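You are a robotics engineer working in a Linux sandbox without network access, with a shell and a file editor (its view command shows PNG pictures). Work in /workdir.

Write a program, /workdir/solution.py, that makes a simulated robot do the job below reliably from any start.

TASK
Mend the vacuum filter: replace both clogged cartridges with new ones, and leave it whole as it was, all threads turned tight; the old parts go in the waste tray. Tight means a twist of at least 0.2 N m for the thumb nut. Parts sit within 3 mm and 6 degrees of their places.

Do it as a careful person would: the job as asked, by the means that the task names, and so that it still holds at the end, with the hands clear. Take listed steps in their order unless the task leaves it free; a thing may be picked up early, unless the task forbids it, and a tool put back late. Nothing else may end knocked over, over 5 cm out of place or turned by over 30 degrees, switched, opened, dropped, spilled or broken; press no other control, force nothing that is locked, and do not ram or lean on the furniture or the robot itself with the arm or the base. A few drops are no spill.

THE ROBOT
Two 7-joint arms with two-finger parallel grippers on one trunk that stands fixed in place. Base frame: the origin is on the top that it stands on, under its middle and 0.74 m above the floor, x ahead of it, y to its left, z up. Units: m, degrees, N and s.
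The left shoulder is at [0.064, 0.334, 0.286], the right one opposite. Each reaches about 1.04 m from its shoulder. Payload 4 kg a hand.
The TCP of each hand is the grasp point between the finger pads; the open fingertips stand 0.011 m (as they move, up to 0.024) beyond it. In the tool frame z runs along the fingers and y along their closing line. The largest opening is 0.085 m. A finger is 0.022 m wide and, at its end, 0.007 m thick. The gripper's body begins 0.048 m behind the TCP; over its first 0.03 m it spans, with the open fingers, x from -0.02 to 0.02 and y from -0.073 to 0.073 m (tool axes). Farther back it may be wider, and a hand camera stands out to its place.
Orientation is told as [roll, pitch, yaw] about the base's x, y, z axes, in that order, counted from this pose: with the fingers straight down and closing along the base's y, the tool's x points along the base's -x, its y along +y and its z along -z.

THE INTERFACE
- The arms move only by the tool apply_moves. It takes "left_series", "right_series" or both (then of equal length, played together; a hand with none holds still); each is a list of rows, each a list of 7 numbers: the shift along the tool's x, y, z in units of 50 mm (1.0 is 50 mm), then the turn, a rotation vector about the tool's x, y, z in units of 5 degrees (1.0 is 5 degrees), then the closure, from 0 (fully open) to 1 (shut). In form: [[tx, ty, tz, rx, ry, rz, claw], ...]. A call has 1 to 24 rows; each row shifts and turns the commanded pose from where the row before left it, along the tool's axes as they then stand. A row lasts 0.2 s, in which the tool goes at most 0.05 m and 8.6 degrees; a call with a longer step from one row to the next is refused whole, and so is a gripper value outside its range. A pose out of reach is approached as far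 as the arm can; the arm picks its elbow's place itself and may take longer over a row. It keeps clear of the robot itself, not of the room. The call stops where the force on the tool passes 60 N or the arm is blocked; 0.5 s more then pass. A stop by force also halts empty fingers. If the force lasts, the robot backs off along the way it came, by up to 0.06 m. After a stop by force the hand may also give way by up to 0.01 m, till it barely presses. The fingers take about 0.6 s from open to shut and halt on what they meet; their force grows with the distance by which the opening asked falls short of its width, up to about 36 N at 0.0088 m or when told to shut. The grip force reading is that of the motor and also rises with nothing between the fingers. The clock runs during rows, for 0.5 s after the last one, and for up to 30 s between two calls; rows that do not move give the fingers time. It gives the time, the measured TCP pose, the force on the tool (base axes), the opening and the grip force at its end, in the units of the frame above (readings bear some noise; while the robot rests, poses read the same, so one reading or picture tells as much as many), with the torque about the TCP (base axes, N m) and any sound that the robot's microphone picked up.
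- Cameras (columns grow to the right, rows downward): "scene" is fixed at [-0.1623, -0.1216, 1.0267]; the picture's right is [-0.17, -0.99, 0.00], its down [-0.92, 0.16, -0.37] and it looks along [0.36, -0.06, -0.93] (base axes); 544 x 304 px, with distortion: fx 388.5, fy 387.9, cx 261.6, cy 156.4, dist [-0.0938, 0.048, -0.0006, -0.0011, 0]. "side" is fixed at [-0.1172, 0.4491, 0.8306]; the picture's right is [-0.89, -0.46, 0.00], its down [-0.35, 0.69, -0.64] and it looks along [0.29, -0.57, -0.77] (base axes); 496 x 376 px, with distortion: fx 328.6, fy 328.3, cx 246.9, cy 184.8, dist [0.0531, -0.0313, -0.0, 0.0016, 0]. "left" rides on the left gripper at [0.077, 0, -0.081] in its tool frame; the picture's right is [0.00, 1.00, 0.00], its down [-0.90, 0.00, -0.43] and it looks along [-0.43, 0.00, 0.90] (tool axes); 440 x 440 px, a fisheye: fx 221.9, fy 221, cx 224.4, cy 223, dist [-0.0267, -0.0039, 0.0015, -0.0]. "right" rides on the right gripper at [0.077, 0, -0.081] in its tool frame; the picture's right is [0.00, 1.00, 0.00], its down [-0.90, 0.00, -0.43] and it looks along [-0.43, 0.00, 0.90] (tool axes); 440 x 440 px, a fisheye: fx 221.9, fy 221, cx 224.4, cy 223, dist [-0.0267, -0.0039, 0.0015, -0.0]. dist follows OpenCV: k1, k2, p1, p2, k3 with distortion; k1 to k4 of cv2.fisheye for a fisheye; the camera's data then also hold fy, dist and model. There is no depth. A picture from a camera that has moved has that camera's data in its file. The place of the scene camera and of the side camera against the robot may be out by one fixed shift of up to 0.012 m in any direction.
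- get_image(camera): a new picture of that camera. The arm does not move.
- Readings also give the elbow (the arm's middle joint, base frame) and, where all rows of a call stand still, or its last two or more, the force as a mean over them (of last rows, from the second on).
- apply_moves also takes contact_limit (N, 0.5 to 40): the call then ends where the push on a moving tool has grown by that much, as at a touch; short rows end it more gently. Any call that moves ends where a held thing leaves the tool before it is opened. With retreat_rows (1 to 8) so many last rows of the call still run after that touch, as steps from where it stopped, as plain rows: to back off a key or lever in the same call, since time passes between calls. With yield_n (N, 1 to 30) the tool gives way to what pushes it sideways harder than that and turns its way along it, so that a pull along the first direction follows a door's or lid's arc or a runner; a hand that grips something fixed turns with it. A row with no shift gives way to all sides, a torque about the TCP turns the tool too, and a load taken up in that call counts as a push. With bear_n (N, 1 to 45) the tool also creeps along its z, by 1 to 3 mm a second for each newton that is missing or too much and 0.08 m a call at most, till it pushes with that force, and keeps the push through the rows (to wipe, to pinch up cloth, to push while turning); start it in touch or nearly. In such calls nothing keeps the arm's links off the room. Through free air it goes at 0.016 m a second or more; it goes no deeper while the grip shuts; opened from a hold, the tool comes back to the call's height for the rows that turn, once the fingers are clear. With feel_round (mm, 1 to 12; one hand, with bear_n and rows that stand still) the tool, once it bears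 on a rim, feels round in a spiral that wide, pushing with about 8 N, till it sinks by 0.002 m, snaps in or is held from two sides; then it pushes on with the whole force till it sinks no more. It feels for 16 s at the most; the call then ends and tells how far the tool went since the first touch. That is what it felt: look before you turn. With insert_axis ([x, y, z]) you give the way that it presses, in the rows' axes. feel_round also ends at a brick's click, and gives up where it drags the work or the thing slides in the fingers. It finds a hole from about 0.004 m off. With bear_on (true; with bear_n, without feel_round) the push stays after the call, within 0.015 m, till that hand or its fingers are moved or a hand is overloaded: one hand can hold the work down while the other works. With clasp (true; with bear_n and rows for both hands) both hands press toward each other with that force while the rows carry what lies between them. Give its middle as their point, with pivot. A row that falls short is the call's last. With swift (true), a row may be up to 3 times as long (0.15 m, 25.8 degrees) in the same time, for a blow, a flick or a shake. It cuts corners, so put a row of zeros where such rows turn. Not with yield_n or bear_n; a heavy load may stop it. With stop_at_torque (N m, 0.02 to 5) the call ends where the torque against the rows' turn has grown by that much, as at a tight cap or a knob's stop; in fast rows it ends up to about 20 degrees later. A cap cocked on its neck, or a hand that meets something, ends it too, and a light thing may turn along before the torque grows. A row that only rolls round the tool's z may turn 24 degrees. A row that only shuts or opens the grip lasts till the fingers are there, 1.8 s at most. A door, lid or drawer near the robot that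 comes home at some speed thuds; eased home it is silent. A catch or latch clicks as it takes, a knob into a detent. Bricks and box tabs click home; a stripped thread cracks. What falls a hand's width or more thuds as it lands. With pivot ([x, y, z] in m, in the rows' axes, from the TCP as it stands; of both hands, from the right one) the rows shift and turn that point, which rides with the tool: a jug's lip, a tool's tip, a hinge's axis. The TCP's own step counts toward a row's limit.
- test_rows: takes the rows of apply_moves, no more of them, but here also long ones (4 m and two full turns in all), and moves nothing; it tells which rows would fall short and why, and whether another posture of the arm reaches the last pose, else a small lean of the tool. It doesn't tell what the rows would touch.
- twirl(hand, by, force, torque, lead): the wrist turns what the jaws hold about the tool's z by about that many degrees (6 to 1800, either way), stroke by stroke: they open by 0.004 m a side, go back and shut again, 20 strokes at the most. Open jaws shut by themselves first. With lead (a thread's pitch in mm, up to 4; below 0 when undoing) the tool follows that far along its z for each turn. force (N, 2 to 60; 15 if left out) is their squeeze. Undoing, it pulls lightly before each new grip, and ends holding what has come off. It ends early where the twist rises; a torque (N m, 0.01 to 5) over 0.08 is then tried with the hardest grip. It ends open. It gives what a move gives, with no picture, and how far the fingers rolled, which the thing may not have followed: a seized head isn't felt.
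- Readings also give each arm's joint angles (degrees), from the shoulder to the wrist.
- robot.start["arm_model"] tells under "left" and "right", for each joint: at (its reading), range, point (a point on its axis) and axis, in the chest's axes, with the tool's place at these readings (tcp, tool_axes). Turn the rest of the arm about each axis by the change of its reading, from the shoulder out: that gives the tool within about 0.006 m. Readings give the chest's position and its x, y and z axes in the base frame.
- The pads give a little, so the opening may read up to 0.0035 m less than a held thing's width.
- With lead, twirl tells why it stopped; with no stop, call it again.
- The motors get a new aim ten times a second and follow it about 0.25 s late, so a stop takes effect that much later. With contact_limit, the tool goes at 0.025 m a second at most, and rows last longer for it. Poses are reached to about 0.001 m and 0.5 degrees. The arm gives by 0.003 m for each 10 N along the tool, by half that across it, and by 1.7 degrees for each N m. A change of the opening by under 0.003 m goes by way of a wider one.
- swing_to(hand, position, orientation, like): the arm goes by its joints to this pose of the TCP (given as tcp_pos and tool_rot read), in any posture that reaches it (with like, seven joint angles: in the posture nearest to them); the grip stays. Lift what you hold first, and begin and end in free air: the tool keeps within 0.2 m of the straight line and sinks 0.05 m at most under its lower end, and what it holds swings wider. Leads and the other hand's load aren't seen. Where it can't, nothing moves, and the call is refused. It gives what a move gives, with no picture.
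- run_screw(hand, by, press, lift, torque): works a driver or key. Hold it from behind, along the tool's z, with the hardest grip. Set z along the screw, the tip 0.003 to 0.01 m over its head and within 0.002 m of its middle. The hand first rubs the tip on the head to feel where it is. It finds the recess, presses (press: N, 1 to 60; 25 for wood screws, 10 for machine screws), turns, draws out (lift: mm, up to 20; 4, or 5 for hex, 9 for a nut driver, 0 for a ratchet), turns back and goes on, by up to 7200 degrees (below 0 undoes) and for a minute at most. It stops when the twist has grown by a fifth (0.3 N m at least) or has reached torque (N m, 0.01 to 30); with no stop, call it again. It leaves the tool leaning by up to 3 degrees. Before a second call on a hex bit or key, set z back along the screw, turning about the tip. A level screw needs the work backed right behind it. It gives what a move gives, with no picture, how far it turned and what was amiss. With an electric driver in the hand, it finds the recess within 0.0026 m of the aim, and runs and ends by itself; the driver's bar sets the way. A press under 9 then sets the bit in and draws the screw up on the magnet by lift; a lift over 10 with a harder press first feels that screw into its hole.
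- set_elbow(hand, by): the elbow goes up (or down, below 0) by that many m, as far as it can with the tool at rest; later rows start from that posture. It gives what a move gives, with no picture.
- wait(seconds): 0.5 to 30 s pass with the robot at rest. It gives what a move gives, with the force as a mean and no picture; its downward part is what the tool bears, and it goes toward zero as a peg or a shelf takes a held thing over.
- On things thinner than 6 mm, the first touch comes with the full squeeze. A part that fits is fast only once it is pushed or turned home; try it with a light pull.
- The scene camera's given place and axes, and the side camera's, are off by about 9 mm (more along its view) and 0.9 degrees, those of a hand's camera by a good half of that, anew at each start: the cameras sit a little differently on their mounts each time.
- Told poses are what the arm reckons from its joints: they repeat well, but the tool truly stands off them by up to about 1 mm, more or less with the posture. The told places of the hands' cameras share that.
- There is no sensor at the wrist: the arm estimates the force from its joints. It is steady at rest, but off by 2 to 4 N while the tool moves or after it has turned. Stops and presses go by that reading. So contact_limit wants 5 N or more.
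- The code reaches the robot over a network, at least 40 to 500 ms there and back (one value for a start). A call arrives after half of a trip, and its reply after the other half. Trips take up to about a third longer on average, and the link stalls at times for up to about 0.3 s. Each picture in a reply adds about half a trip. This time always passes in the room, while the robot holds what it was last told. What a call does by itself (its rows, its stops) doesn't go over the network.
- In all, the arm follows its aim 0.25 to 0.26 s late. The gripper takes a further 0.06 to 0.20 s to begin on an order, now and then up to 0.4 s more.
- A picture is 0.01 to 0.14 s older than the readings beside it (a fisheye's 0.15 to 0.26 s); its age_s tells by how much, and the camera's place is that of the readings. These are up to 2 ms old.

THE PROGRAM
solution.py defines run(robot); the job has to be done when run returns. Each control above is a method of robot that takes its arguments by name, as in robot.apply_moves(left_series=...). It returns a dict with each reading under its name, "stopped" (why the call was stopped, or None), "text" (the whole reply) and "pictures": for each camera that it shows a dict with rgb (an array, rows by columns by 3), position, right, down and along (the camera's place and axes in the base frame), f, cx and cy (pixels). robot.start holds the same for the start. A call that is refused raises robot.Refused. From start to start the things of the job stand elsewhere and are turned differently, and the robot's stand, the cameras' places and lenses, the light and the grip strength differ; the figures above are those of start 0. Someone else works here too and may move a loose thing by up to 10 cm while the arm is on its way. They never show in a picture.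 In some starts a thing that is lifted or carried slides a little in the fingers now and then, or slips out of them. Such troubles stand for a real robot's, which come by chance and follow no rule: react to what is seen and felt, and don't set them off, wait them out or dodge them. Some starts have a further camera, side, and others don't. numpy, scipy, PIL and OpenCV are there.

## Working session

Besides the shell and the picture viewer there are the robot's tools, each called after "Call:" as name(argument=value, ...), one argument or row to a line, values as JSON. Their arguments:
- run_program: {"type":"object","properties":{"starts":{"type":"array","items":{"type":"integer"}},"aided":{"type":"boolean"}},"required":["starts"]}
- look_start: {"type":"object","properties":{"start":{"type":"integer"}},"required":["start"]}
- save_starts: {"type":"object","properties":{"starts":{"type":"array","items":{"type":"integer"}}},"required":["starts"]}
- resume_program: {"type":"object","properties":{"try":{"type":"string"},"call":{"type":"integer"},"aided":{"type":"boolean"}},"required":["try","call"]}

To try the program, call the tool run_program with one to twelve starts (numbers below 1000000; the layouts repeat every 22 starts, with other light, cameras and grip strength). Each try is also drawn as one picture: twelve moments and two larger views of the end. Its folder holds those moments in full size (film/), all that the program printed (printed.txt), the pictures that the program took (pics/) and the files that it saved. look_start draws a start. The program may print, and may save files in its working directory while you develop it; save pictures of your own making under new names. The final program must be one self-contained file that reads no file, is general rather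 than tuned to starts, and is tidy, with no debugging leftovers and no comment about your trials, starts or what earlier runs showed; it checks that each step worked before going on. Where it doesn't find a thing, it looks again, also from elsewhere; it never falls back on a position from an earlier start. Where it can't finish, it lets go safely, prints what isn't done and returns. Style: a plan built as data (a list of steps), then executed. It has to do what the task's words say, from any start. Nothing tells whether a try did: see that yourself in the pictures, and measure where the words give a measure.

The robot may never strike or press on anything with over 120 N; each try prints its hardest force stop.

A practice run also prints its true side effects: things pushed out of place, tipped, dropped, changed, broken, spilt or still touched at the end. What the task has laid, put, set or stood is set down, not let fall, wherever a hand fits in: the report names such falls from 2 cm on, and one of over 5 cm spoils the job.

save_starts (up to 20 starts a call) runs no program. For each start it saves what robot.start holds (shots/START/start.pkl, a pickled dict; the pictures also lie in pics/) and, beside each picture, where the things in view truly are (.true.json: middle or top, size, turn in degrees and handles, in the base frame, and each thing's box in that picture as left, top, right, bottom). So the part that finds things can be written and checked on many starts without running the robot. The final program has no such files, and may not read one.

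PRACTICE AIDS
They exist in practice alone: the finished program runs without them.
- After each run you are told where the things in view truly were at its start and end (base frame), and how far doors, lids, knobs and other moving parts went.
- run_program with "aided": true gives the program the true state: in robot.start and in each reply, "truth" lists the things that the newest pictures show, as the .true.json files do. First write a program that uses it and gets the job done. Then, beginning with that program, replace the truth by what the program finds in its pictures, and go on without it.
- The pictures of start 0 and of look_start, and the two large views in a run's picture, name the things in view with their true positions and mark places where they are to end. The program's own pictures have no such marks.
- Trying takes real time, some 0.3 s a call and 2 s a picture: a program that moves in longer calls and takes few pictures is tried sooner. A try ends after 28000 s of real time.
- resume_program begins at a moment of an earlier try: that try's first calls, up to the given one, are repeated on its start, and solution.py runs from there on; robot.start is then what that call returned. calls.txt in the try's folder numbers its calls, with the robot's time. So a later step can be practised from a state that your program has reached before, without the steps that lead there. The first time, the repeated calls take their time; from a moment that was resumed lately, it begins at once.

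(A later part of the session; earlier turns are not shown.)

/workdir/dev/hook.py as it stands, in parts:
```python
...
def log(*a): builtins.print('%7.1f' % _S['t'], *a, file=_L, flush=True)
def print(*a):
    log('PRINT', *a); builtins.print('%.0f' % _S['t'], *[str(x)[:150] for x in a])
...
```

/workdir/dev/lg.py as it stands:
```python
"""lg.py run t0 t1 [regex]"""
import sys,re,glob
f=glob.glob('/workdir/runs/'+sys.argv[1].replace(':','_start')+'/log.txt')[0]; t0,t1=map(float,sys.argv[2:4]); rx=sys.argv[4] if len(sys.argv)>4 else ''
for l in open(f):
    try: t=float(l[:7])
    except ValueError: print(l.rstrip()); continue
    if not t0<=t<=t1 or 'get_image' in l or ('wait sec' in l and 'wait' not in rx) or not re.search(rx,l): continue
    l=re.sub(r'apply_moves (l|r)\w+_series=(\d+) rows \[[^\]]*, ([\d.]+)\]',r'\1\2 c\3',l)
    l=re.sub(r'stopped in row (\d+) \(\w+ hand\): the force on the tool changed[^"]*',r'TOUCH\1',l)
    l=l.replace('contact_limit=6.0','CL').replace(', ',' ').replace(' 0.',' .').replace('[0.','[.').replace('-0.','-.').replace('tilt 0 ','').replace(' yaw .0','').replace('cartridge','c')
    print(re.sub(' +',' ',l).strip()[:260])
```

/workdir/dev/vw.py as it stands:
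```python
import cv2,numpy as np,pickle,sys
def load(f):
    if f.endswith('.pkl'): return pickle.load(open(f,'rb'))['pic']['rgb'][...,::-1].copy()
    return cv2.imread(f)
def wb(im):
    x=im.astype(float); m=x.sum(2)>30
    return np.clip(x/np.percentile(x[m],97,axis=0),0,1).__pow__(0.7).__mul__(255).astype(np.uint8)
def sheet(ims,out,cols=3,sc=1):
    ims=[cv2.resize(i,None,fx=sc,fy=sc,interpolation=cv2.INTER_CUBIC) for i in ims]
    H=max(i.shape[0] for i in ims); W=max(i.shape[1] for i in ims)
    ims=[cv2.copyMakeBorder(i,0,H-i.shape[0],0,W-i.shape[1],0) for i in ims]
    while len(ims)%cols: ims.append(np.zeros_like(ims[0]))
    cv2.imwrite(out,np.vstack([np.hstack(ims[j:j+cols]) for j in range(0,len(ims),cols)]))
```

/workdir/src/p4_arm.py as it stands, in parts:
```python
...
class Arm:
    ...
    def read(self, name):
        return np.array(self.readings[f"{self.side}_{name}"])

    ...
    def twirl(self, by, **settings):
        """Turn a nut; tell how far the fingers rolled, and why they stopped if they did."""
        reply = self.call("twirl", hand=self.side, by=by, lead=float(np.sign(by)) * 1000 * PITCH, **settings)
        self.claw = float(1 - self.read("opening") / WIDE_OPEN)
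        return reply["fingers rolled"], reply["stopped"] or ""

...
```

Call:
run_program(
  starts=[3,13,18,7],
  aided=true,
)

```text
start 3: the program ran to its end; ended at 1888 s after 1050 calls; force stops 0; side effects: none; picture: runs/016_start3/film.png
truly, at the start (base frame, m): filter manifold middle [0.148, -0.016, 0.058], turned -96.0 degrees; new cartridge middle [-0.001, -0.102, 0.028], turned -124.0 degrees; filter bowl middle [0.152, 0.026, 0.064], turned -96.0 degrees; new cartridge middle [0.027, -0.186, 0.028], turned -105.0 degrees; filter bowl middle [0.143, -0.057, 0.064], turned -96.0 degrees; filter yoke middle [0.148, -0.016, 0.104], turned -96.0 degrees; thumb nut middle [0.157, 0.078, 0.119], turned -96.0 degrees; thumb nut middle [0.138, -0.109, 0.119], turned -96.0 degrees; clogged cartridge middle [0.152, 0.026, 0.063], turned -96.0 degrees; clogged cartridge middle [0.143, -0.057, 0.063], turned -96.0 degrees; waste tray top [0.263, 0.329, 0.004], turned -99.0 degrees; leaflet middle [0.358, -0.023, 0.133], turned -91.0 degrees; waste tray middle [0.263, 0.329, 0.015], turned -99.0 degrees
truly, at the end (base frame, m): filter manifold middle [0.151, -0.018, 0.058], turned -96.0 degrees; new cartridge middle [0.156, 0.024, 0.063], turned -169.0 degrees; filter bowl middle [0.156, 0.024, 0.064], turned -124.0 degrees; new cartridge middle [0.147, -0.059, 0.063], turned 59.0 degrees; filter bowl middle [0.147, -0.059, 0.064], turned -50.0 degrees; filter yoke middle [0.151, -0.017, 0.104], turned -96.0 degrees; thumb nut middle [0.16, 0.076, 0.119], turned 20.0 degrees; thumb nut middle [0.141, -0.111, 0.119], turned -59.0 degrees; clogged cartridge middle [0.27, 0.369, 0.032], turned -155.0 degrees; clogged cartridge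 middle [0.256, 0.292, 0.032], turned -105.0 degrees; waste tray top [0.263, 0.329, 0.004], turned -99.0 degrees; leaflet middle [0.358, -0.023, 0.133], turned -91.0 degrees
truly, parts that move: door lever turns from 0 (shut) to 40 (open) degrees: -0 at the start, -0 to -0 on the way, -0 at the end; brown mailer left inner wall turns from 90 (shut) to 0 (open) degrees: 0 at the start, 0 to 0 on the way, 0 at the end; brown mailer left wall top turns from 90 (shut) to 0 (open) degrees: -0 at the start, -0 to -0 on the way, -0 at the end
653 put the first clogged cartridge in the tray: bowl 1 has been moved
1654 nut 2 is tight: 0.36 N m
1882 nut 1 is tight: 0.42 N m
1888 The filter is mended. [] 72 views

start 13: the program ran to its end; ended at 2071 s after 957 calls; force stops 0; side effects: none; picture: runs/016_start13/film.png
truly, at the start (base frame, m): filter manifold middle [0.172, 0.088, 0.058], turned -76.0 degrees; new cartridge middle [0.039, -0.103, 0.028], turned -87.0 degrees; filter bowl middle [0.162, 0.129, 0.064], turned -76.0 degrees; new cartridge middle [0.124, -0.145, 0.028], turned -116.0 degrees; filter bowl middle [0.182, 0.047, 0.064], turned -76.0 degrees; filter yoke middle [0.172, 0.088, 0.104], turned -76.0 degrees; thumb nut middle [0.15, 0.179, 0.119], turned -76.0 degrees; thumb nut middle [0.195, -0.003, 0.119], turned -76.0 degrees; clogged cartridge middle [0.162, 0.129, 0.063], turned -76.0 degrees; clogged cartridge middle [0.182, 0.047, 0.063], turned -76.0 degrees; waste tray top [0.204, 0.343, 0.004], turned -96.0 degrees; leaflet middle [0.408, 0.173, 0.133], turned -87.0 degrees; waste tray middle [0.204, 0.343, 0.015], turned -96.0 degrees; door lever middle [0.464, 0.861, 0.281], turned to -0.0 degrees (shut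 0.0, open 40.0)
truly, at the end (base frame, m): filter manifold middle [0.174, 0.086, 0.058], turned -76.0 degrees; new cartridge middle [0.184, 0.046, 0.063], turned -88.0 degrees; filter bowl middle [0.163, 0.127, 0.064], turned 43.0 degrees; new cartridge middle [0.163, 0.127, 0.063], turned -162.0 degrees; filter bowl middle [0.184, 0.045, 0.064], turned -60.0 degrees; filter yoke middle [0.173, 0.086, 0.104], turned -76.0 degrees; thumb nut middle [0.151, 0.178, 0.119], turned 4.0 degrees; thumb nut middle [0.197, -0.005, 0.119], turned 99.0 degrees; clogged cartridge middle [0.207, 0.379, 0.032], turned -106.0 degrees; clogged cartridge middle [0.199, 0.303, 0.032], turned 75.0 degrees; waste tray top [0.204, 0.343, 0.004], turned -96.0 degrees
truly, parts that move: door lever turns from 0 (shut) to 40 (open) degrees: -0 at the start, -0 to -0 on the way, -0 at the end; brown mailer left back ear turns from 90 (shut) to 0 (open) degrees: 0 at the start, 0 to 0 on the way, 0 at the end; brown mailer left lid wing turns from 90 (shut) to 0 (open) degrees: 0 at the start, 0 to 0 on the way, 0 at the end
80 find the leaflet: leaflet is nowhere to be seen
139 find the leaflet: leaflet is nowhere to be seen
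204 find the leaflet: leaflet is nowhere to be seen
267 find the leaflet: leaflet is nowhere to be seen
334 find the leaflet: leaflet is nowhere to be seen
1960 nut 2 is tight: 0.29 N m
2060 nut 1 is tight: 0.38 N m
2070 The filter is mended. [] 101 views

start 18: the program ran to its end; ended at 1172 s after 558 calls; force stops 0; side effects: none; picture: runs/016_start18/film.png
truly, at the start (base frame, m): filter manifold middle [0.175, 0.089, 0.058], turned -80.0 degrees; new cartridge middle [0.181, -0.142, 0.028], turned -79.0 degrees; filter bowl middle [0.167, 0.13, 0.064], turned -80.0 degrees; new cartridge middle [-0.014, -0.109, 0.028], turned -126.0 degrees; filter bowl middle [0.182, 0.048, 0.064], turned -80.0 degrees; filter yoke middle [0.175, 0.089, 0.104], turned -80.0 degrees; thumb nut middle [0.158, 0.182, 0.119], turned -80.0 degrees; thumb nut middle [0.191, -0.004, 0.119], turned -80.0 degrees; clogged cartridge middle [0.167, 0.13, 0.063], turned -80.0 degrees; clogged cartridge middle [0.182, 0.048, 0.063], turned -80.0 degrees; waste tray top [0.268, 0.417, 0.004], turned -87.0 degrees; leaflet middle [0.416, 0.065, 0.133], turned -90.0 degrees; waste tray middle [0.268, 0.417, 0.015], turned -87.0 degrees; door lever middle [0.464, 0.861, 0.281], turned to -0.0 degrees (shut 0.0, open 40.0)
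truly, at the end (base frame, m): filter manifold middle [0.174, 0.089, 0.058], turned -81.0 degrees; new cartridge middle [0.261, -0.065, 0.028], turned -78.0 degrees; filter bowl middle [0.259, 0.194, 0.034], turned -66.0 degrees; new cartridge middle [0.18, 0.048, 0.063], turned -127.0 degrees; filter bowl middle [0.421, -0.24, 0.034], turned -48.0 degrees; filter yoke middle [0.053, 0.128, 0.006], turned -66.0 degrees; thumb nut middle [0.228, 0.256, 0.009], turned -141.0 degrees; thumb nut middle [0.116, -0.097, 0.009], turned -138.0 degrees; clogged cartridge middle [0.265, 0.457, 0.032], turned -130.0 degrees; clogged cartridge middle [0.271, 0.377, 0.032], turned 60.0 degrees; waste tray top [0.268, 0.417, 0.004], turned -87.0 degrees; leaflet middle [0.416, 0.065, 0.133], turned -90.0 degrees
truly, parts that move: door lever turns from 0 (shut) to 40 (open) degrees: -0 at the start, -0 to -0 on the way, -0 at the end; brown mailer left inner wall turns from 90 (shut) to 0 (open) degrees: 0 at the start, 0 to 0 on the way, 0 at the end; brown mailer left wall top turns from 90 (shut) to 0 (open) degrees: -0 at the start, -0 to -0 on the way, -0 at the end; brown mailer left outer wall turns from 90 (shut) to 0 (open) degrees: -0 at the start, -0 to -0 on the way, -0 at the end; brown mailer left back ear turns from 90 (shut) to 0 (open) degrees: 0 at the start, 0 to 0 on the way, 0 at the end; brown mailer left lid wing turns from 90 (shut) to 0 (open) degrees: 0 at the start, 0 to 0 on the way, 0 at the end
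510 unscrew the second thumb nut: tray has been moved
980 fit the second new cartridge: the right hand fell short of new cartridge 2
1009 fit the second new cartridge: the right hand fell short of new cartridge 2
1034 fit the second new cartridge: the right hand fell short of new cartridge 2
1063 fit the second new cartridge: the right hand fell short of new cartridge 2
1091 fit the second new cartridge: the right hand fell short of new cartridge 2
1118 fit the second new cartridge: the right hand fell short of new cartridge 2
1142 fit the second new cartridge: the right hand fell short of new cartridge 2
1167 fit the second new cartridge: the right hand fell short of new cartridge 2
1172 NOT DONE from fit the second new cartridge

start 7: the program ran to its end; ended at 609 s after 338 calls; force stops 0; side effects: none; picture: runs/016_start7/film.png
truly, at the start (base frame, m): filter manifold middle [0.173, -0.049, 0.058], turned -67.0 degrees; new cartridge middle [0.14, -0.27, 0.028], turned -101.0 degrees; filter bowl middle [0.156, -0.01, 0.064], turned -67.0 degrees; new cartridge middle [0.155, -0.334, 0.028], turned -74.0 degrees; filter bowl middle [0.189, -0.088, 0.064], turned -67.0 degrees; filter yoke middle [0.173, -0.049, 0.104], turned -67.0 degrees; thumb nut middle [0.136, 0.037, 0.119], turned -67.0 degrees; thumb nut middle [0.209, -0.136, 0.119], turned -67.0 degrees; clogged cartridge middle [0.156, -0.01, 0.063], turned -67.0 degrees; clogged cartridge middle [0.189, -0.088, 0.063], turned -67.0 degrees; waste tray top [0.217, 0.232, 0.004], turned -84.0 degrees; leaflet middle [0.41, -0.049, 0.133], turned -89.0 degrees; waste tray middle [0.217, 0.232, 0.015], turned -84.0 degrees
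truly, at the end (base frame, m): filter manifold middle [0.171, -0.048, 0.058], turned -67.0 degrees; new cartridge middle [0.14, -0.27, 0.028], turned -101.0 degrees; filter bowl middle [0.245, 0.047, 0.034], turned -52.0 degrees; new cartridge middle [0.155, -0.334, 0.028], turned -74.0 degrees; filter bowl middle [0.245, -0.304, 0.034], turned -52.0 degrees; filter yoke middle [0.1, -0.177, 0.006], turned -22.0 degrees; thumb nut middle [0.067, -0.11, 0.009], turned -142.0 degrees; thumb nut middle [0.245, -0.226, 0.009], turned -127.0 degrees; clogged cartridge middle [0.212, 0.273, 0.032], turned -96.0 degrees; clogged cartridge middle [0.221, 0.193, 0.032], turned -68.0 degrees; waste tray top [0.217, 0.232, 0.004], turned -84.0 degrees; waste tray middle [0.217, 0.232, 0.015], turned -84.0 degrees; leaflet middle [0.41, -0.049, 0.133], turned -89.0 degrees
truly, parts that move: door lever turns from 0 (shut) to 40 (open) degrees: -0 at the start, -0 to -0 on the way, -0 at the end
597 fit the first new cartridge: no hand can get at new cartridge 1
597 fit the first new cartridge: no hand can get at new cartridge 1
597 fit the first new cartridge: no hand can get at new cartridge 1
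597 fit the first new cartridge: no hand can get at new cartridge 1
597 fit the first new cartridge: no hand can get at new cartridge 1
597 fit the first new cartridge: no hand can get at new cartridge 1
597 fit the first new cartridge: no hand can get at new cartridge 1
597 fit the first new cartridge: no hand can get at new cartridge 1
608 NOT DONE from fit the first new cartridge
```

```bash
cd /workdir && python3 dev/lg.py 016:3 0 2000 'STEP' | cut -c1-70 | paste - - ; python3 dev/lg.py 016:3 0 2000 'twirl' | sed 's/twirl hand=//; s/lead=-*1.0//; s/fingers rolled//' | cut -c1-220
```

```text
.0 STEP 0 draw the hands in calls 0	16.4 STEP 1 find the filter calls 7
20.5 STEP 2 find the leaflet calls 10	20.5 STEP 3 check the right hand's camera calls 10
53.0 STEP 4 find a new c calls 19	53.0 STEP 5 find the other new c calls 19
53.0 STEP 6 find the waste tray calls 19	53.0 STEP 7 check the left hand's camera calls 19
89.0 STEP 8 unscrew the first thumb nut calls 33	291.0 STEP 9 unscrew the second thumb nut calls 108
481.8 STEP 10 lift off the yoke calls 193	519.2 STEP 11 lift off the first bowl calls 219
580.7 STEP 12 lift off the second bowl calls 249	625.8 STEP 13 put the first clogged c in the tray calls 278
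690.5 STEP 14 put the second clogged c in the tray calls 317	736.4 STEP 15 fit the first new c calls 348
815.9 STEP 16 fit the second new c calls 392	868.4 STEP 17 put the first bowl back calls 427
939.8 STEP 18 put the second bowl back calls 463	1014.1 STEP 19 put the yoke back calls 503
1091.4 STEP 20 screw the first thumb nut on calls 547	1248.6 STEP 21 screw the second thumb nut on calls 618
1423.2 STEP 22 tighten the second thumb nut calls 699	1654.2 STEP 23 tighten the first thumb nut calls 875
1881.5 STEP 24 look the filter over calls 1045	
124.7 #52 left by=-170.0  force=30 -> [.138 -.1091 .1388] [.0 .0 119.6] [2.7 4.8 -1.0] [-.81 .39 -.13] .0408 [': -170.0' 'strokes: 2']
248.0 #90 left by=-170.0  force=30 -> [.138 -.1098 .1445] [.2 .5 .0] [-.3 1.6 -2.8] [.07 .08 .11] .0401 [': -170.0' 'strokes: 3']
272.1 #95 left by=-170.0  force=30 -> [.1378 -.1097 .1496] [.4 .1 -.7] [.5 1.1 -.8] [.06 .14 -.04] .0269 [': -170.0' 'strokes: 3' 'stopped: it has come off its thread and is still held']
345.9 #133 right by=-170.0  force=30 -> [.1572 .0785 .1388] [.1 -.1 -83.4] [-.2 1.0 -1.7] [-.23 -.19 .06] .0379 [': -170.0' 'strokes: 2']
445.6 #174 right by=-170.0  force=30 -> [.1562 .0796 .1441] [.1 .0 -83.8] [-1.6 .8 -.3] [-.12 -.35 -.02] .0379 [': -170.0' 'strokes: 2']
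462.3 #180 right by=-170.0  force=30 -> [.1554 .0794 .1494] [.0 -.2 -83.9] [-2.0 2.0 -.5] [-.33 -.24 -.17] .0259 [': -170.0' 'strokes: 2' 'stopped: it has come off its thread and is still held']
1166.0 #581 left by=170.0  force=20 torque=0.3 -> [.131 -.1078 .136] [.3 -.2 78.2] [-.1 3.6 .6] [-.43 .01 .16] .0377 [': 170.0' 'strokes: 2']
1339.8 #662 right by=170.0  force=20 torque=0.3 -> [.1557 .0787 .1386] [-.3 -.4 -124.2] [4.4 -3.3 -3.4] [.86 .19 -.1] .0377 [': 170.0' 'strokes: 2']
1455.2 #720 right by=170.0  force=20 torque=0.3 -> [.161 .0765 .1392] [.0 .2 -123.7] [.0 -1.8 .1] [.38 -.1 -.03] .0379 [': 170.0' 'strokes: 2']
1469.5 #724 right by=170.0  force=20 torque=0.3 -> [.1603 .0765 .1386] [.1 -.1 -124.1] [.0 -1.5 .4] [.4 .13 .07] .0389 [': 170.0' 'strokes: 2']
1487.7 #729 right by=170.0  force=20 torque=0.3 -> [.1608 .0765 .1382] [.0 .1 18.9] [-2.4 1.8 1.8] [-.35 -.29 .06] .0403 [': 11.0' 'strokes: 2' 'stopped: the twist at the wrist rose to the torque asked for']
1688.1 #893 right by=170.0  force=20 torque=0.3 -> [.1407 -.1103 .1384] [-.1 -.1 -130.6] [.9 -1.1 1.1] [-.05 .08 -.12] .0401 [': 170.0' 'strokes: 2']
1711.6 #898 right by=170.0  force=20 torque=0.3 -> [.1399 -.1109 .1392] [.1 -.1 -23.2] [-.7 2.2 2.6] [-.52 .05 .09] .0389 [': 92.0' 'strokes: 3' 'stopped: the twist at the wrist rose to the torque asked for']
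```

```bash
cd /workdir && python3 dev/lg.py 016:18 945 1010 | cut -c1-220
```

```text
948.8 #406 l24 c0.29 -> [.0615 .5621 .3423] [.2 -.2 -99.7] [-1.0 -1.1 .1] [-.01 .09 -.05] .0601
950.6 #407 l3 c0.29 -> [-.0023 .6845 .3684] [.1 -.5 -80.0] [.1 -.8 -1.5] [.06 .15 -.04] .0601
952.1 #408 r2 c0.29 -> [-.0029 -.6848 .3694] [.0 .0 79.9] [-.4 -.1 .3] [-.1 -.07 .09] .0601
957.1 #409 r19 c0.29 -> [.2583 -.0641 .1987] [.5 .3 135.4] [.0 1.7 1.0] [-.55 -.09 .1] .0601
958.5 #410 set_elbow hand=right by=0.29596317953487405 -> [.2591 -.0638 .1998] [.0 .1 135.3] [-.5 1.7 .7] [-.38 .01 -.08] .0601 ['right hand out of reach approached as far as the arm can: row 1']
960.0 VIEW 45 right
960.0 measure manifold match .83 seen .62 d 1.2 at [.174 .0893 .058 ] ERR [ . .3 -. ] yaw -.1 ttilt 0
960.0 measure leaflet match .97 seen .45 d 3.2 at [.417 .0646 .1325] ERR [ 1. -.4 -.5] yaw .4 ttilt 0
960.0 measure yoke match .88 seen .89 d 4.2 at [.0499 .1312 .006 ] ERR [-3.1 3.2 -. ] yaw .3 ttilt 0
960.0 measure nut 1 match 1.00 seen 1.00 d .9 at [ .1151 -.0971 .009 ] ERR [-.9 -.1 . ] ttilt 0
960.0 measure bowl 1 match .58 seen .39 d 2.5 at [ .4236 -.2419 .034 ] tilt 1 ERR [ 2.6 -1.9 -. ] ttilt 0
960.0 measure new c 2 match .84 seen 1.00 d 1.5 at [ .2616 -.0654 .028 ] ERR [ .6 -.4 . ] ttilt 0
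960.0 measure new c 2 match .84 seen 1.00 d 1.5 at [ .2616 -.0654 .028 ] ERR [ .6 -.4 . ] ttilt 0
962.7 #413 r4 c0.29 -> [.2624 -.0653 .1009] [.0 .1 134.8] [-.4 1.5 -.1] [-.33 -.07 .1] .0601
963.9 #414 r1 c0.29 -> [.2625 -.0653 .1009] [-.1 .1 134.8] [-.8 1.7 .0] [-.28 -.14 .06] .0601
965.0 #415 r1 c0.29 -> [.2613 -.0658 .1008] [-.1 .1 134.8] [-.4 1.5 .5] [-.31 .02 .04] .0601
966.3 #416 r1 c0.29 -> [.2614 -.0655 .1011] [.0 -.2 135.3] [-1.5 2.3 -.7] [-.6 -.16 .12] .0601
967.8 VIEW 46 right
967.8 measure manifold match .94 seen .44 d .7 at [.174 .09 .058] ERR [-. 1. -.] yaw -.3 ttilt 0
967.8 measure leaflet match .96 seen .25 d 3.6 at [.4174 .0645 .1325] ERR [ 1.4 -.5 -.5] yaw .3 ttilt 0
967.8 measure yoke match 1.00 seen .15 d 4.9 at [.0501 .1324 .006 ] ERR [-2.9 4.4 -. ] yaw -.5 ttilt 0
967.8 measure new c 2 match .82 seen 1.00 d .9 at [ .2611 -.0647 .028 ] ERR [.1 .3 . ] ttilt 0
967.8 measure new c 2 match .82 seen 1.00 d .9 at [ .2611 -.0647 .028 ] ERR [.1 .3 . ] ttilt 0
969.7 #419 r1 c0.29 -> [.2622 -.0651 .1013] [.0 -.2 134.8] [-1.0 1.9 -1.1] [-.36 -.12 .05] .0601
970.9 #420 r1 c0.29 -> [.2611 -.0652 .1015] [.0 -.2 134.8] [-.7 2.0 -1.8] [-.45 .0 .0] .0601
972.2 #421 r1 c0.29 -> [.2609 -.0645 .1005] [.2 .2 135.1] [-1.1 -.1 -1.7] [-.17 -.21 .19] .0601
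975.2 #422 r14 c0.29 CL -> [.2611 -.0646 .0672] [.2 .1 135.1] [-.6 3.3 2.0] [-.58 .04 -.04] .0601 ["right hand out of reach approached as far as the arm can: row 10 (row 10: the arm would meet the robot's body; short by 
976.4 #423 r1 c0.29 -> [.261 -.0644 .0673] [.1 .1 135.1] [-.7 3.4 1.8] [-.54 .02 -.09] .0601 ["right hand out of reach approached as far as the arm can: row 1 (row 1: the arm would meet the robot's body; short by .022 m 
977.6 #424 r1 c0.29 -> [.2611 -.0645 .0673] [.1 .1 135.1] [-1.0 3.6 1.9] [-.48 -.04 -.09] .0601 ["right hand out of reach approached as far as the arm can: row 1 (row 1: the arm would meet the robot's body; short by .011
978.8 #425 r1 c0.29 -> [.261 -.0645 .0673] [.1 .1 135.1] [-.9 3.5 2.0] [-.48 -.02 -.06] .0601 ["right hand out of reach approached as far as the arm can: row 1 (row 1: the arm would meet the robot's body; short by .011 m
979.9 #426 r1 c0.29 -> [.261 -.0645 .0673] [.1 .1 135.1] [-1.0 3.1 1.9] [-.35 -.02 -.13] .0601 ["right hand out of reach approached as far as the arm can: row 1 (row 1: the arm would meet the robot's body; short by .011 
979.9 PRINT fit the second new c: the right hand fell short of new c 2
982.9 #427 r5 c0.29 -> [.261 -.0649 .1986] [.2 .1 135.1] [.6 3.1 2.3] [-.54 .16 -.19] .0601
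984.4 #428 r2 c0.29 -> [.261 -.0649 .1987] [.1 .1 135.1] [.4 3.2 2.3] [-.56 .18 -.12] .0601
985.8 #429 r1 c0.29 -> [.2611 -.0645 .1997] [.1 .1 135.1] [.6 3.0 1.8] [-.61 .23 -.18] .0601
987.1 #430 set_elbow hand=right by=0.28536020834623393 -> [.2611 -.0645 .1996] [.1 .1 135.1] [.8 2.5 1.8] [-.5 .34 -.21] .0601 ['right hand out of reach approached as far as the arm can: row 1']
988.7 VIEW 47 right
988.7 measure manifold match .84 seen .63 d 1.3 at [.1741 .0892 .058 ] ERR [ .1 .2 -. ] yaw -.1 ttilt 0
988.7 measure leaflet match .97 seen .45 d 3.3 at [.4171 .0646 .1325] ERR [ 1.1 -.4 -.5] yaw .4 ttilt 0
988.7 measure yoke match .93 seen .88 d 3.3 at [.0504 .1302 .006 ] ERR [-2.6 2.2 -. ] yaw .5 ttilt 0
988.7 measure nut 1 match 1.00 seen 1.00 d .9 at [ .1152 -.097 .009 ] ERR [-.8 -. . ] ttilt 0
988.7 measure bowl 1 match .59 seen .44 d 2.3 at [ .4233 -.2419 .034 ] tilt 1 ERR [ 2.3 -1.9 -. ] ttilt 0
988.7 measure new c 2 match .86 seen 1.00 d .9 at [ .2618 -.0653 .028 ] ERR [ .8 -.3 . ] ttilt 0
988.7 measure new c 2 match .86 seen 1.00 d .9 at [ .2618 -.0653 .028 ] ERR [ .8 -.3 . ] ttilt 0
991.4 #433 r4 c0.29 -> [.2619 -.0647 .101] [-.2 -.1 135.1] [-1.6 1.4 2.5] [-.32 -.09 -.12] .0601
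992.6 #434 r1 c0.29 -> [.2617 -.0646 .1011] [-.3 -.1 135.1] [-.6 1.6 1.6] [-.35 .03 -.29] .0601
993.8 #435 r1 c0.29 -> [.2617 -.0647 .1011] [-.3 -.1 135.1] [-.9 2.0 1.6] [-.38 .0 -.24] .0601
995.1 #436 r1 c0.29 -> [.262 -.0657 .1008] [.4 .1 135.1] [-.2 2.4 2.4] [-.4 .05 -.23] .0601
996.6 VIEW 48 right
996.6 measure manifold match .95 seen .44 d .8 at [.1741 .09 .058 ] ERR [ .1 1. -. ] yaw -.3 ttilt 0
996.6 measure leaflet match .96 seen .24 d 3.8 at [.4176 .0646 .1325] ERR [ 1.6 -.4 -.5] yaw .3 ttilt 0
996.6 measure yoke match 1.00 seen .15 d 4.9 at [.0494 .1317 .006 ] ERR [-3.6 3.7 -. ] yaw .2 ttilt 0
996.6 measure new c 2 match .82 seen 1.00 d .8 at [ .2613 -.0646 .028 ] ERR [.3 .4 . ] ttilt 0
996.6 measure new c 2 match .82 seen 1.00 d .8 at [ .2613 -.0646 .028 ] ERR [.3 .4 . ] ttilt 0
998.7 #439 r1 c0.29 -> [.2615 -.0647 .1009] [.2 -.4 134.6] [.5 1.7 1.6] [-.4 .16 -.34] .0601
999.8 #440 r1 c0.29 -> [.2618 -.0649 .1012] [.0 .2 134.9] [1.3 1.6 1.7] [-.46 .04 -.28] .0601
1001.0 #441 r1 c0.29 -> [.2608 -.0646 .1012] [.0 .1 135.0] [.8 1.4 1.2] [-.41 .24 -.14] .0601
1004.1 #442 r15 c0.29 CL -> [.261 -.0644 .0667] [.0 .1 134.9] [-1.5 -.3 2.1] [.16 -.23 .11] .0601 ["right hand out of reach approached as far as the arm can: row 11 (row 11: the arm would meet the robot's body; short by 
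1005.3 #443 r1 c0.29 -> [.261 -.0643 .0668] [.0 .1 134.9] [-.9 -.7 2.0] [.16 -.13 .06] .0601 ["right hand out of reach approached as far as the arm can: row 1 (row 1: the arm would meet the robot's body; short by .022 m 
1006.4 #444 r1 c0.29 -> [.261 -.0643 .0668] [.0 .1 134.9] [-1.3 -.7 1.8] [.17 -.27 .05] .0601 ["right hand out of reach approached as far as the arm can: row 1 (row 1: the arm would meet the robot's body; short by .011 m
1007.6 #445 r1 c0.29 -> [.261 -.0643 .0668] [.0 .1 134.9] [-1.0 -.3 1.9] [.13 -.23 .05] .0601 ["right hand out of reach approached as far as the arm can: row 1 (row 1: the arm would meet the robot's body; short by .011 m
1008.8 #446 r1 c0.29 -> [.261 -.0644 .0668] [.0 .1 134.9] [-1.2 -.4 1.9] [.16 -.25 .08] .0601 ["right hand out of reach approached as far as the arm can: row 1 (row 1: the arm would meet the robot's body; short by .011 m
1008.8 PRINT fit the second new c: the right hand fell short of new c 2
```

```bash
cd /workdir && for r in 014:3 014:6 014:12 014:17 016:3 016:13 016:18 016:7; do echo $r $(python3 dev/lg.py $r 0 3000 set_elbow | sed 's/set_elbow hand=//; s/by=\(.....\).*\] \.[0-9]*/\1/; s/\[.*out of reach.*/FAIL/' | awk '{print $1,substr($3,1,1),$4,$5";"}'); done; cd dev; python3 - <<'E'
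from lib import *
for r in ['016_start18']:
  for f in sorted(glob.glob(f'/workdir/runs/{r}/v*.pkl'))[:47]:
    d=pickle.load(open(f,'rb')); st=d['st']
    if d['h']=='right' or int(f[-7:-4])%4==0: print(f[-7:-4],d['h'][0],round(st['t']),st['right_joint angles'],np.round(st['right_elbow'],2),np.round(st['right_tcp_pos'],2))
E
```

```text
014:3 16.6 l 0.044 ; 57.8 r 0.143 ; 68.8 l 0.048 ; 80.9 l 0.048 ; 285.9 l 0.025 ; 422.6 l 0.021 ;
014:6 20.7 r 0.015 ; 64.7 r 0.171 ; 77.0 l 0.045 ; 321.3 l 0.036 ; 607.7 l 0.016 ; 718.2 l 0.109 ; 729.5 r 0.065 ; 753.3 r 0.039 ; 798.7 r 0.021 ; 826.6 r 0.100 ; 930.8 l 0.031 ; 944.1 r 0.236 ; 970.2 r 0.049 ; 991.7 r 0.022 ; 1044.0 r 0.111 ; 1430.2 l 0.035 ; 1823.9 l 0.027 ;
014:12 12.3 l 0.081 ; 44.7 r 0.016 ; 57.1 r 0.152 ; 96.3 r 0.159 ; 106.8 l 0.024 ; 114.0 l 0.101 FAIL; 122.2 l 0.145 ; 129.9 l 0.019 ; 641.1 r 0.028 ; 893.3 r 0.057 ; 1017.1 r 0.295 ; 1065.9 r 0.019 ; 1150.8 r 0.018 ; 1550.1 r 0.026 ; 1917.1 r 0.018 ;
014:17 55.7 r 0.104 ; 67.1 l 0.027 ; 325.6 l 0.159 ; 639.1 r 0.027 ; 696.5 l 0.132 ; 1075.7 l 0.173 ; 1089.9 r 0.039 ; 1265.0 r 0.026 ; 1839.3 r 0.171 ; 1851.2 l 0.030 ;
016:3 16.4 l 0.044 ; 63.2 r 0.105 ; 75.2 l 0.097 ; 87.8 l 0.033 ; 304.9 l 0.073 ; 532.2 r 0.098 ; 547.9 l 0.018 ; 748.8 r 0.060 ; 763.7 l 0.020 ; 1023.4 l 0.055 ; 1100.2 r 0.020 ; 1258.5 l 0.054 ; 1661.2 r 0.042 ;
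016:13 13.8 l 0.131 ; 403.0 r 0.175 ; 414.6 l 0.057 ; 421.6 l 0.081 FAIL; 429.8 l 0.150 ; 590.7 l 0.025 ; 922.3 r 0.016 ; 1083.6 r 0.098 ; 1172.9 l 0.015 ; 1209.9 r 0.155 ; 1232.2 r 0.034 ; 1322.5 r 0.021 ; 1353.5 r 0.039 ; 1464.6 r 0.036 ; 1636.7 l 0.131 ; 1827.6 r 0.050 ; 1968.4 r 0.159 ;
016:18 10.3 l 0.038 ; 59.9 r 0.178 ; 72.3 l 0.019 ; 80.3 l 0.079 FAIL; 89.6 l 0.147 ; 277.2 l 0.019 ; 803.8 r 0.050 ; 818.5 l 0.018 ; 958.5 r 0.295 FAIL; 987.1 r 0.285 FAIL; 1015.1 r 0.286 FAIL; 1040.6 r 0.285 FAIL; 1069.2 r 0.285 FAIL; 1097.4 r 0.285 FAIL; 1124.6 r 0.285 FAIL; 1148.0 r 0.275 FAIL;
016:7 56.8 r 0.041 ; 81.8 l 0.053 ; 237.1 l 0.034 ; 394.9 l 0.019 ; 516.3 l 0.022 ;
001 r 14 [61.7, 12.3, 2.4, 86.4, -0.5, 81.4, 120.8] [ 0.11 -0.25  0.7 ] [0.26 0.02 0.34]
002 r 36 [71.5, 24.0, 0.9, 96.6, -0.2, 59.4, 104.1] [ 0.12 -0.17  0.67] [0.2  0.09 0.2 ]
003 r 42 [89.7, 16.1, 19.8, 97.4, -5.8, 67.4, 6.6] [ 0.07 -0.21  0.69] [0.17 0.06 0.26]
004 r 48 [105.6, 27.5, 40.2, 97.1, -19.8, 63.0, -84.7] [ 0.01 -0.14  0.66] [0.15 0.1  0.2 ]
008 l 100 [23.2, -10.0, 115.9, 89.8, 8.9, 85.7, -7.6] [ 0.   -0.37  0.7 ] [-0.   -0.68  0.37]
012 r 319 [71.4, 34.5, -12.8, 79.8, 7.7, 66.7, 5.0] [ 0.14 -0.11  0.63] [0.16 0.18 0.2 ]
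013 r 327 [71.3, 36.2, -12.6, 82.1, 8.2, 62.7, 4.7] [ 0.14 -0.1   0.63] [0.16 0.18 0.17]
014 r 510 [69.3, 46.8, -11.2, 56.2, 8.4, 77.5, 19.6] [ 0.17 -0.05  0.57] [0.23 0.26 0.2 ]
015 r 515 [69.0, 47.0, -11.3, 55.6, 8.1, 78.2, 19.8] [ 0.17 -0.04  0.57] [0.23 0.26 0.2 ]
016 r 532 [68.8, 52.9, -11.0, 65.2, 10.0, 62.9, 18.3] [ 0.19 -0.02  0.54] [0.23 0.26 0.09]
017 r 542 [63.9, 23.9, -15.4, 98.1, 7.5, 58.7, 17.4] [ 0.14 -0.18  0.67] [0.17 0.09 0.2 ]
018 r 549 [64.2, 27.9, -14.7, 101.4, 8.7, 52.1, 16.1] [ 0.15 -0.16  0.66] [0.17 0.09 0.16]
019 r 563 [77.5, 27.7, -19.9, 92.9, 10.4, 61.2, 14.3] [ 0.11 -0.14  0.66] [0.05 0.13 0.2 ]
020 r 580 [79.1, 37.7, -17.4, 101.4, 15.4, 43.1, 9.7] [ 0.11 -0.08  0.62] [0.05 0.13 0.08]
021 r 590 [55.1, 20.4, -22.5, 104.6, 9.1, 56.6, 38.5] [ 0.15 -0.22  0.68] [0.18 0.05 0.2 ]
022 r 595 [56.7, 25.7, -21.0, 109.4, 12.5, 47.2, 35.4] [ 0.16 -0.18  0.67] [0.18 0.05 0.14]
023 r 614 [0.3, 16.9, -17.7, 109.0, 6.5, 55.1, 128.9] [ 0.18 -0.34  0.69] [ 0.42 -0.24  0.2 ]
024 r 629 [-0.9, 23.4, -18.8, 114.2, 9.7, 44.3, 126.5] [ 0.22 -0.34  0.67] [ 0.42 -0.24  0.14]
025 r 640 [69.1, 28.5, -11.5, 90.3, 6.1, 62.0, 53.2] [ 0.14 -0.14  0.66] [0.17 0.13 0.2 ]
026 r 645 [69.4, 32.5, -11.1, 95.3, 7.6, 52.8, 51.4] [ 0.14 -0.12  0.64] [0.17 0.13 0.14]
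027 r 663 [61.2, 39.9, -14.6, 70.3, 9.7, 71.2, 74.0] [ 0.19 -0.1   0.61] [0.26 0.19 0.2 ]
028 r 680 [61.1, 43.2, -14.3, 76.1, 11.0, 61.8, 73.3] [ 0.2  -0.08  0.59] [0.26 0.19 0.14]
029 r 688 [75.8, 24.7, -7.8, 98.2, 16.3, 67.6, 44.4] [ 0.11 -0.16  0.67] [0.18 0.05 0.2 ]
030 r 692 [76.3, 30.3, -7.5, 103.1, 18.5, 57.6, 40.7] [ 0.12 -0.13  0.65] [0.18 0.05 0.14]
031 r 717 [77.5, 58.5, 28.7, 35.5, -34.5, 78.4, -135.2] [0.14 0.02 0.5 ] [0.27 0.38 0.2 ]
032 r 734 [78.6, 61.1, 28.2, 43.2, -36.1, 69.7, -131.8] [0.14 0.03 0.49] [0.27 0.38 0.13]
033 r 748 [35.0, 28.2, -32.6, 104.9, -20.4, 42.9, 85.9] [ 0.22 -0.22  0.66] [0.17 0.13 0.2 ]
034 r 754 [35.3, 35.1, -32.8, 109.8, -19.7, 32.0, 89.6] [ 0.26 -0.2   0.63] [0.17 0.13 0.14]
035 r 772 [72.0, 56.8, 0.6, 41.8, -11.5, 53.2, 23.0] [0.17 0.   0.52] [0.27 0.45 0.2 ]
036 r 790 [71.0, 60.1, -2.0, 48.2, -11.0, 43.6, 24.6] [0.18 0.01 0.5 ] [0.27 0.46 0.13]
040 l 860 [22.3, -10.8, 114.1, 89.7, 9.8, 85.9, -8.7] [-0.   -0.37  0.7 ] [-0.   -0.68  0.37]
044 l 939 [22.3, -10.8, 114.0, 89.7, 9.8, 85.9, -8.7] [-0.   -0.37  0.7 ] [-0.   -0.68  0.37]
045 r 960 [101.6, 73.0, 124.9, 117.4, -56.9, 110.5, -17.5] [-0.01  0.07  0.4 ] [ 0.26 -0.06  0.2 ]
046 r 968 [99.9, 84.8, 117.0, 126.1, -69.1, 108.3, -13.9] [0.   0.09 0.32] [ 0.26 -0.07  0.1 ]
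047 r 989 [102.0, 71.8, 123.5, 117.2, -56.7, 108.8, -18.5] [-0.01  0.07  0.41] [ 0.26 -0.06  0.2 ]
```

```bash
cd /workdir && python3 dev/lg.py 016:3 1128 1190 | grep -v "measure [^m]" | cut -c1-250; echo; python3 dev/lg.py 016:3 1300 1345 'GRIP|feel_r|contact|twirl|manifold' | cut -c1-250;  python3 dev/lg.py 016:13 1300 2000 'GRIP nut|feel_r|twirl' | cut -c1-250
```

```text
1128.5 #568 l4 c1.0 -> [.1376 -.1116 .2001] [.2 .7 -120.3] [-.5 -1.1 -.3] [.13 .16 -.16] .0269
1129.4 #569 l1 c1.0 -> [.1378 -.112 .1997] [.2 .6 -109.9] [-.6 -.5 .3] [.14 .19 .06] .0269
1130.6 VIEW 60 left
1130.6 measure manifold match .92 seen 1.00 d 1.8 at [ .1479 -.0157 .058 ] ERR [ .9 .3 -. ] yaw -.3 ttilt 0
1130.6 measure manifold match .92 seen 1.00 d 1.8 at [ .1479 -.0157 .058 ] ERR [ .9 .3 -. ] yaw -.3 ttilt 0
1132.5 #572 l4 c1.0 -> [.1391 -.1097 .1633] [.1 -.3 -110.0] [-2.2 -.3 .1] [-.06 -.27 -.09] .0269
1133.6 VIEW 61 left
1133.6 measure manifold match .94 seen .86 d .1 at [ .1479 -.0156 .058 ] ERR [ .9 .4 -. ] yaw -.3 ttilt 0
1133.6 measure manifold match .94 seen .86 d .1 at [ .1479 -.0156 .058 ] ERR [ .9 .4 -. ] yaw -.3 ttilt 0
1135.0 #575 l1 c1.0 -> [.1395 -.1094 .1522] [.1 .2 -109.9] [-2.1 .7 .4] [-.19 -.15 -.07] .0269
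1137.9 #576 l23 c1.0 CL -> [.139 -.1101 .1427] [.0 .3 -109.9] [.4 -2.4 .5] [.3 .12 -.03] .0264 ["TOUCH11"]
1139.5 #577 l14 c1.0 CL -> [.139 -.1101 .1427] [.0 .2 -109.9] [.5 -.6 1.1] [-.03 .09 .06] .0264 ["TOUCH5"]
1140.7 VIEW 62 left
1140.7 GRIP nut 1 match .70 seen .40 d .7 slid False at [ .1389 -.1102 .125 ] tilt 1 ERR [-.1 -1.2 -. ] t| before at [ .1391 -.1096 .125 ] tilt 1 ERR [ .1 -.6 -. ] ttilt 0
1157.3 #580 l5 c1.0 bear_n=8 feel_round=4 -> [.1326 -.11 .1413] [.1 -.3 -111.9] [3.3 -1.4 5.9] [-.36 .29 .25] .0247 ['the left tool went since the first touch: [-.0065 -.0001 -.0013]']
1166.0 #581 twirl hand=left by=170.0 lead=1.0 force=20 torque=0.3 -> [.131 -.1078 .136] [.3 -.2 78.2] [-.1 3.6 .6] [-.43 .01 .16] .0377 ['fingers rolled: 170.0' 'strokes: 2']
1169.1 #582 l8 c0.56 -> [.1305 -.1074 .1362] [.0 .5 -109.8] [.4 .7 .0] [-.11 .25 .16] .0377
1170.0 #583 l1 c0.56 -> [.1398 -.1092 .1434] [-.1 .0 -110.1] [-.8 2.2 -.1] [-.2 .15 .04] .0379
1170.9 #584 l1 c0.56 -> [.1397 -.1092 .1434] [-.1 .0 -110.1] [-.9 2.0 .1] [-.24 .11 .06] .0377
1172.2 #585 l2 c0.74 -> [.1353 -.1075 .1435] [-.6 -.1 -110.0] [-5.1 5.0 2.0] [.0 .03 -.03] .0259
1177.1 #586 l14 c0.74 -> [.139 -.1068 .1426] [.0 .0 -49.8] [-5.6 8.5 -.4] [.43 -.27 -.02] .0247
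1178.8 #587 l2 c0.52 -> [.139 -.1068 .1425] [.0 .2 -49.8] [-3.6 1.6 -1.7] [.3 -.24 .03] .0415
1183.7 #588 l14 c0.52 -> [.1389 -.1097 .1421] [-.1 -.3 -109.8] [.8 2.5 .7] [-.55 .23 .05] .0415
1184.6 #589 l1 c0.52 -> [.1392 -.1086 .143] [-.1 -.3 -109.9] [1.3 2.1 .2] [-.35 .27 .08] .0415
1185.5 #590 l1 c0.52 -> [.1396 -.1099 .1419] [-.1 .2 -109.9] [1.3 1.7 -1.1] [-.35 .32 .04] .0415
1186.4 #591 l1 c0.52 -> [.139 -.1092 .1423] [-.1 .2 -109.9] [1.5 2.0 -1.3] [-.43 .29 .04] .0415
1187.9 #592 l2 c0.74 -> [.1424 -.1103 .1428] [.4 .0 -109.6] [4.1 .0 -1.1] [-.41 .03 .06] .0269

1303.4 measure manifold match .97 seen .81 d .4 at [ .1501 -.019 .058 ] ERR [ .1 -2. -. ] yaw -.0 ttilt 0
1303.4 measure manifold match .97 seen .81 d .4 at [ .1501 -.019 .058 ] ERR [ .1 -2. -. ] yaw -.0 ttilt 0
1310.6 #657 r24 c1.0 CL -> [.1591 .0744 .1445] [.1 .0 46.7] [-1.2 -1.4 1.8] [.06 -.01 -.22] .0252 ["TOUCH12"]
1312.2 #658 r15 c1.0 CL -> [.1591 .0745 .1445] [.1 .0 46.7] [.2 -.9 .8] [.13 .03 .1] .0252 ["TOUCH4"]
1313.4 GRIP nut 2 match .46 seen .38 d .9 slid False at [.1584 .0738 .125 ] ERR [ .4 .8 -. ] t| before at [.159 .0745 .125 ] ERR [ 1. 1.5 -. ] ttilt 0
1330.8 #661 r5 c1.0 bear_n=8 feel_round=4 -> [.1583 .0773 .1434] [.1 .4 45.8] [1.7 -7.2 8.1] [.15 .06 .09] .0247 ['the right tool went since the first touch: [-.0009 .0028 -.001]']
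1339.8 #662 twirl hand=right by=170.0 lead=1.0 force=20 torque=0.3 -> [.1557 .0787 .1386] [-.3 -.4 -124.2] [4.4 -3.3 -3.4] [.86 .19 -.1] .0377 ['fingers rolled: 170.0' 'strokes: 2']
1443.5 #638 r5 c1.0 bear_n=8 feel_round=4 -> [.1708 .0868 .1257] [.4 -.1 -75.5] [-.2 .3 -1.9] [-.04 .18 .02] .028 ['the right tool went since the first touch: [-.0008 -.0001 -.0043]' 'stopped in row 5 (right hand): it sank and bears again or is held 
1512.5 GRIP nut 1 match .71 seen .42 d .6 slid False at [ .1942 -.0061 .125 ] ERR [ .2 -2.1 -. ] t| before at [ .1943 -.0055 .125 ] ERR [ .3 -1.5 -. ] ttilt 0
1530.1 #681 l5 c1.0 bear_n=8 feel_round=4 -> [.1947 -.0068 .1421] [.0 -.2 -98.2] [.2 -2.4 8.8] [.24 -.06 -.13] .0269 ['the left tool went since the first touch: [.0 -.0017 -.0005]']
1539.1 #682 twirl hand=left by=170.0 lead=1.0 force=20 torque=0.3 -> [.1937 -.0055 .1379] [.2 -.1 91.8] [1.2 -1.9 -1.5] [.21 .33 -.09] .0392 ['fingers rolled: 170.0' 'strokes: 2']
1686.3 GRIP nut 2 match .75 seen .35 d 1.2 slid False at [.1515 .1756 .125 ] ERR [ .5 -1.4 -. ] t| before at [.1519 .1744 .125 ] ERR [ .9 -2.6 -. ] ttilt 0
1704.2 #758 r5 c1.0 bear_n=8 feel_round=4 -> [.1507 .1758 .1412] [.0 .8 -69.4] [.1 -2.4 8.2] [-.15 -.07 -.29] .0248 ['the right tool went since the first touch: [-.0012 .0014 -.0004]']
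1713.2 #759 twirl hand=right by=170.0 lead=1.0 force=20 torque=0.3 -> [.1503 .1797 .1358] [.4 -.6 120.8] [2.2 1.6 -.8] [-.29 .24 -.11] .0376 ['fingers rolled: 170.0' 'strokes: 2']
1858.9 #833 twirl hand=right by=170.0 lead=1.0 force=20 torque=0.3 -> [.1519 .1781 .1384] [.3 -.2 119.9] [.5 1.0 -.9] [-.28 .18 .08] .0403 ['fingers rolled: 170.0' 'strokes: 2']
1873.5 #837 twirl hand=right by=170.0 lead=1.0 force=20 torque=0.3 -> [.1516 .1776 .1386] [.1 -.2 120.2] [1.2 1.4 .8] [-.38 .1 .16] .0381 ['fingers rolled: 170.0' 'strokes: 2']
1892.1 #842 twirl hand=right by=170.0 lead=1.0 force=20 torque=0.3 -> [.1518 .1773 .1386] [.0 -.1 -91.7] [-.5 -.7 -2.3] [-.04 .02 .04] .0392 ['fingers rolled: 11.0' 'strokes: 2' 'stopped: the twist at the wrist rose to the torque asked for']
1995.0 #916 twirl hand=right by=170.0 lead=1.0 force=20 torque=0.3 -> [.1988 -.0031 .1385] [.1 -.1 -132.8] [1.5 1.7 -1.4] [-.47 .03 -.31] .0397 ['fingers rolled: 170.0' 'strokes: 2']
```

```bash
cd /workdir && cat > dev/tw.py <<'E'
import sys,re,numpy as np
for r in sys.argv[1:]:
    L=open('/workdir/runs/'+r.replace(':','_start')+'/log.txt').read().split('STEP 22')[1].split('\n'); acc=[]; out=''
    for l in L:
        m=re.search(r'wait seconds=\S+ -> \[.*?\] \[.*?\] \[(.*?)\] \[(.*?)\] (\S+)',l)
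        if m: acc.append((float(m[2].split(',')[2]),float(m[3]),float(m[1].split(',')[2]))); continue
        if len(acc)>1: a=np.mean(acc,0); out+=(' %d/%.0f'%(100*a[0],a[1]*1e4-240) if a[1]<.03 else '\n  idle %d sd %d:'%(100*a[0],100*np.std(acc,0)[0]))
        acc=[]
        if 'PRINT' in l: out+=l[13:]
    print(r,out)
E
python3 dev/tw.py 016:3 016:13; python3 dev/lg.py 016:3 640 655 'bowl|VIEW|PRINT'; python3 dev/lg.py 016:18 500 512 'tray|VIEW|PRINT'; python3 dev/lg.py 016:13 0 400 'DETECT'| cut -c1-100 | uniq -f1 -c
```

```text
016:3 
  idle 28 sd 1: 15/19 20/12 25/7 25/7 35/11 36/12 39/12 45/12 38/12 42/17 48/19 32/24 44/29 27/29 2/29 -1/24 -7/19 -12/12 50/12 22/17 24/24 4/29 13/29 -2/29 -24/24 -14/19
  idle -14 sd 0: nut 2 is tight: 0.36 N m
  idle 5 sd 1: 9/29 -1/19 -5/12 15/7 16/10 20/12 30/12 41/19 32/24 13/29 2/29 -8/29 -21/24 -29/17 -5/7 36/12 40/19 20/24 0/29 0/29 -1/29 -29/24 -40/17 -8/7 37/12 45/19
  idle -20 sd 1: nut 1 is tight: 0.42 N m The filter is mended. [] 72 views
016:13 
  idle 3 sd 2: 5/24 7/19 -3/13 35/8 21/12 32/13 31/13 38/13
  idle 6 sd 0: nut 2 is tight: 0.29 N m
  idle -31 sd 1: -15/13 28/14 21/19
  idle -20 sd 1: nut 1 is tight: 0.38 N m The filter is mended. [] 101 views
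647.0 VIEW 28 right
647.0 measure bowl 1 match .90 seen 1.00 d 5.6 at [ .2298 -.3098 .034 ] ERR [ 1.8 -4.8 -. ] ttilt 0
647.0 measure bowl 2 match .87 seen .38 d 6.2 at [ .329 -.2923 .034 ] ERR [ 5. -4.3 -. ] ttilt 0
652.7 VIEW 29 right
652.7 measure bowl 1 match .93 seen 1.00 d 8.0 at [ .2306 -.312 .034 ] ERR [ 2.6 -7. -. ] ttilt 0
652.7 DETECT bowl 1 True at [ .2307 -.312 .034 ] ERR [ 2.7 -7. . ] ttilt 0
652.7 PRINT put the first clogged c in the tray: bowl 1 has been moved
510.3 VIEW 14 right
510.3 measure tray match .96 seen 1.00 d 8.6 at [.2685 .4169 .015 ] ERR [ .5 -.1 -. ] yaw .6 ttilt 0
510.3 DETECT tray True at [.2686 .4169 .015 ] ERR [ .6 -.1 -. ] yaw .6 ttilt 0
510.3 PRINT unscrew the second thumb nut: tray has been moved
      1 17.7 DETECT manifold True at [.1765 .0854 .058 ] ERR [ 4.5 -2.6 -. ] yaw -.4 ttilt 0
    107 17.7 DETECT leaflet False
      1 373.2 DETECT leaflet True at [.4086 .1686 .1325] ERR [ .6 -4.4 -.5] yaw -.5 ttilt 0
      1 390.6 DETECT new c 1 True at [ .0376 -.1025 .028 ] ERR [-1.4 .5 -. ] ttilt 0
      1 390.6 DETECT new c 2 True at [ .1227 -.1452 .028 ] ERR [-1.3 -.2 . ] ttilt 0
      1 390.6 DETECT tray True at [.2042 .3408 .015 ] ERR [ .2 -2.2 -. ] ttilt 0
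```

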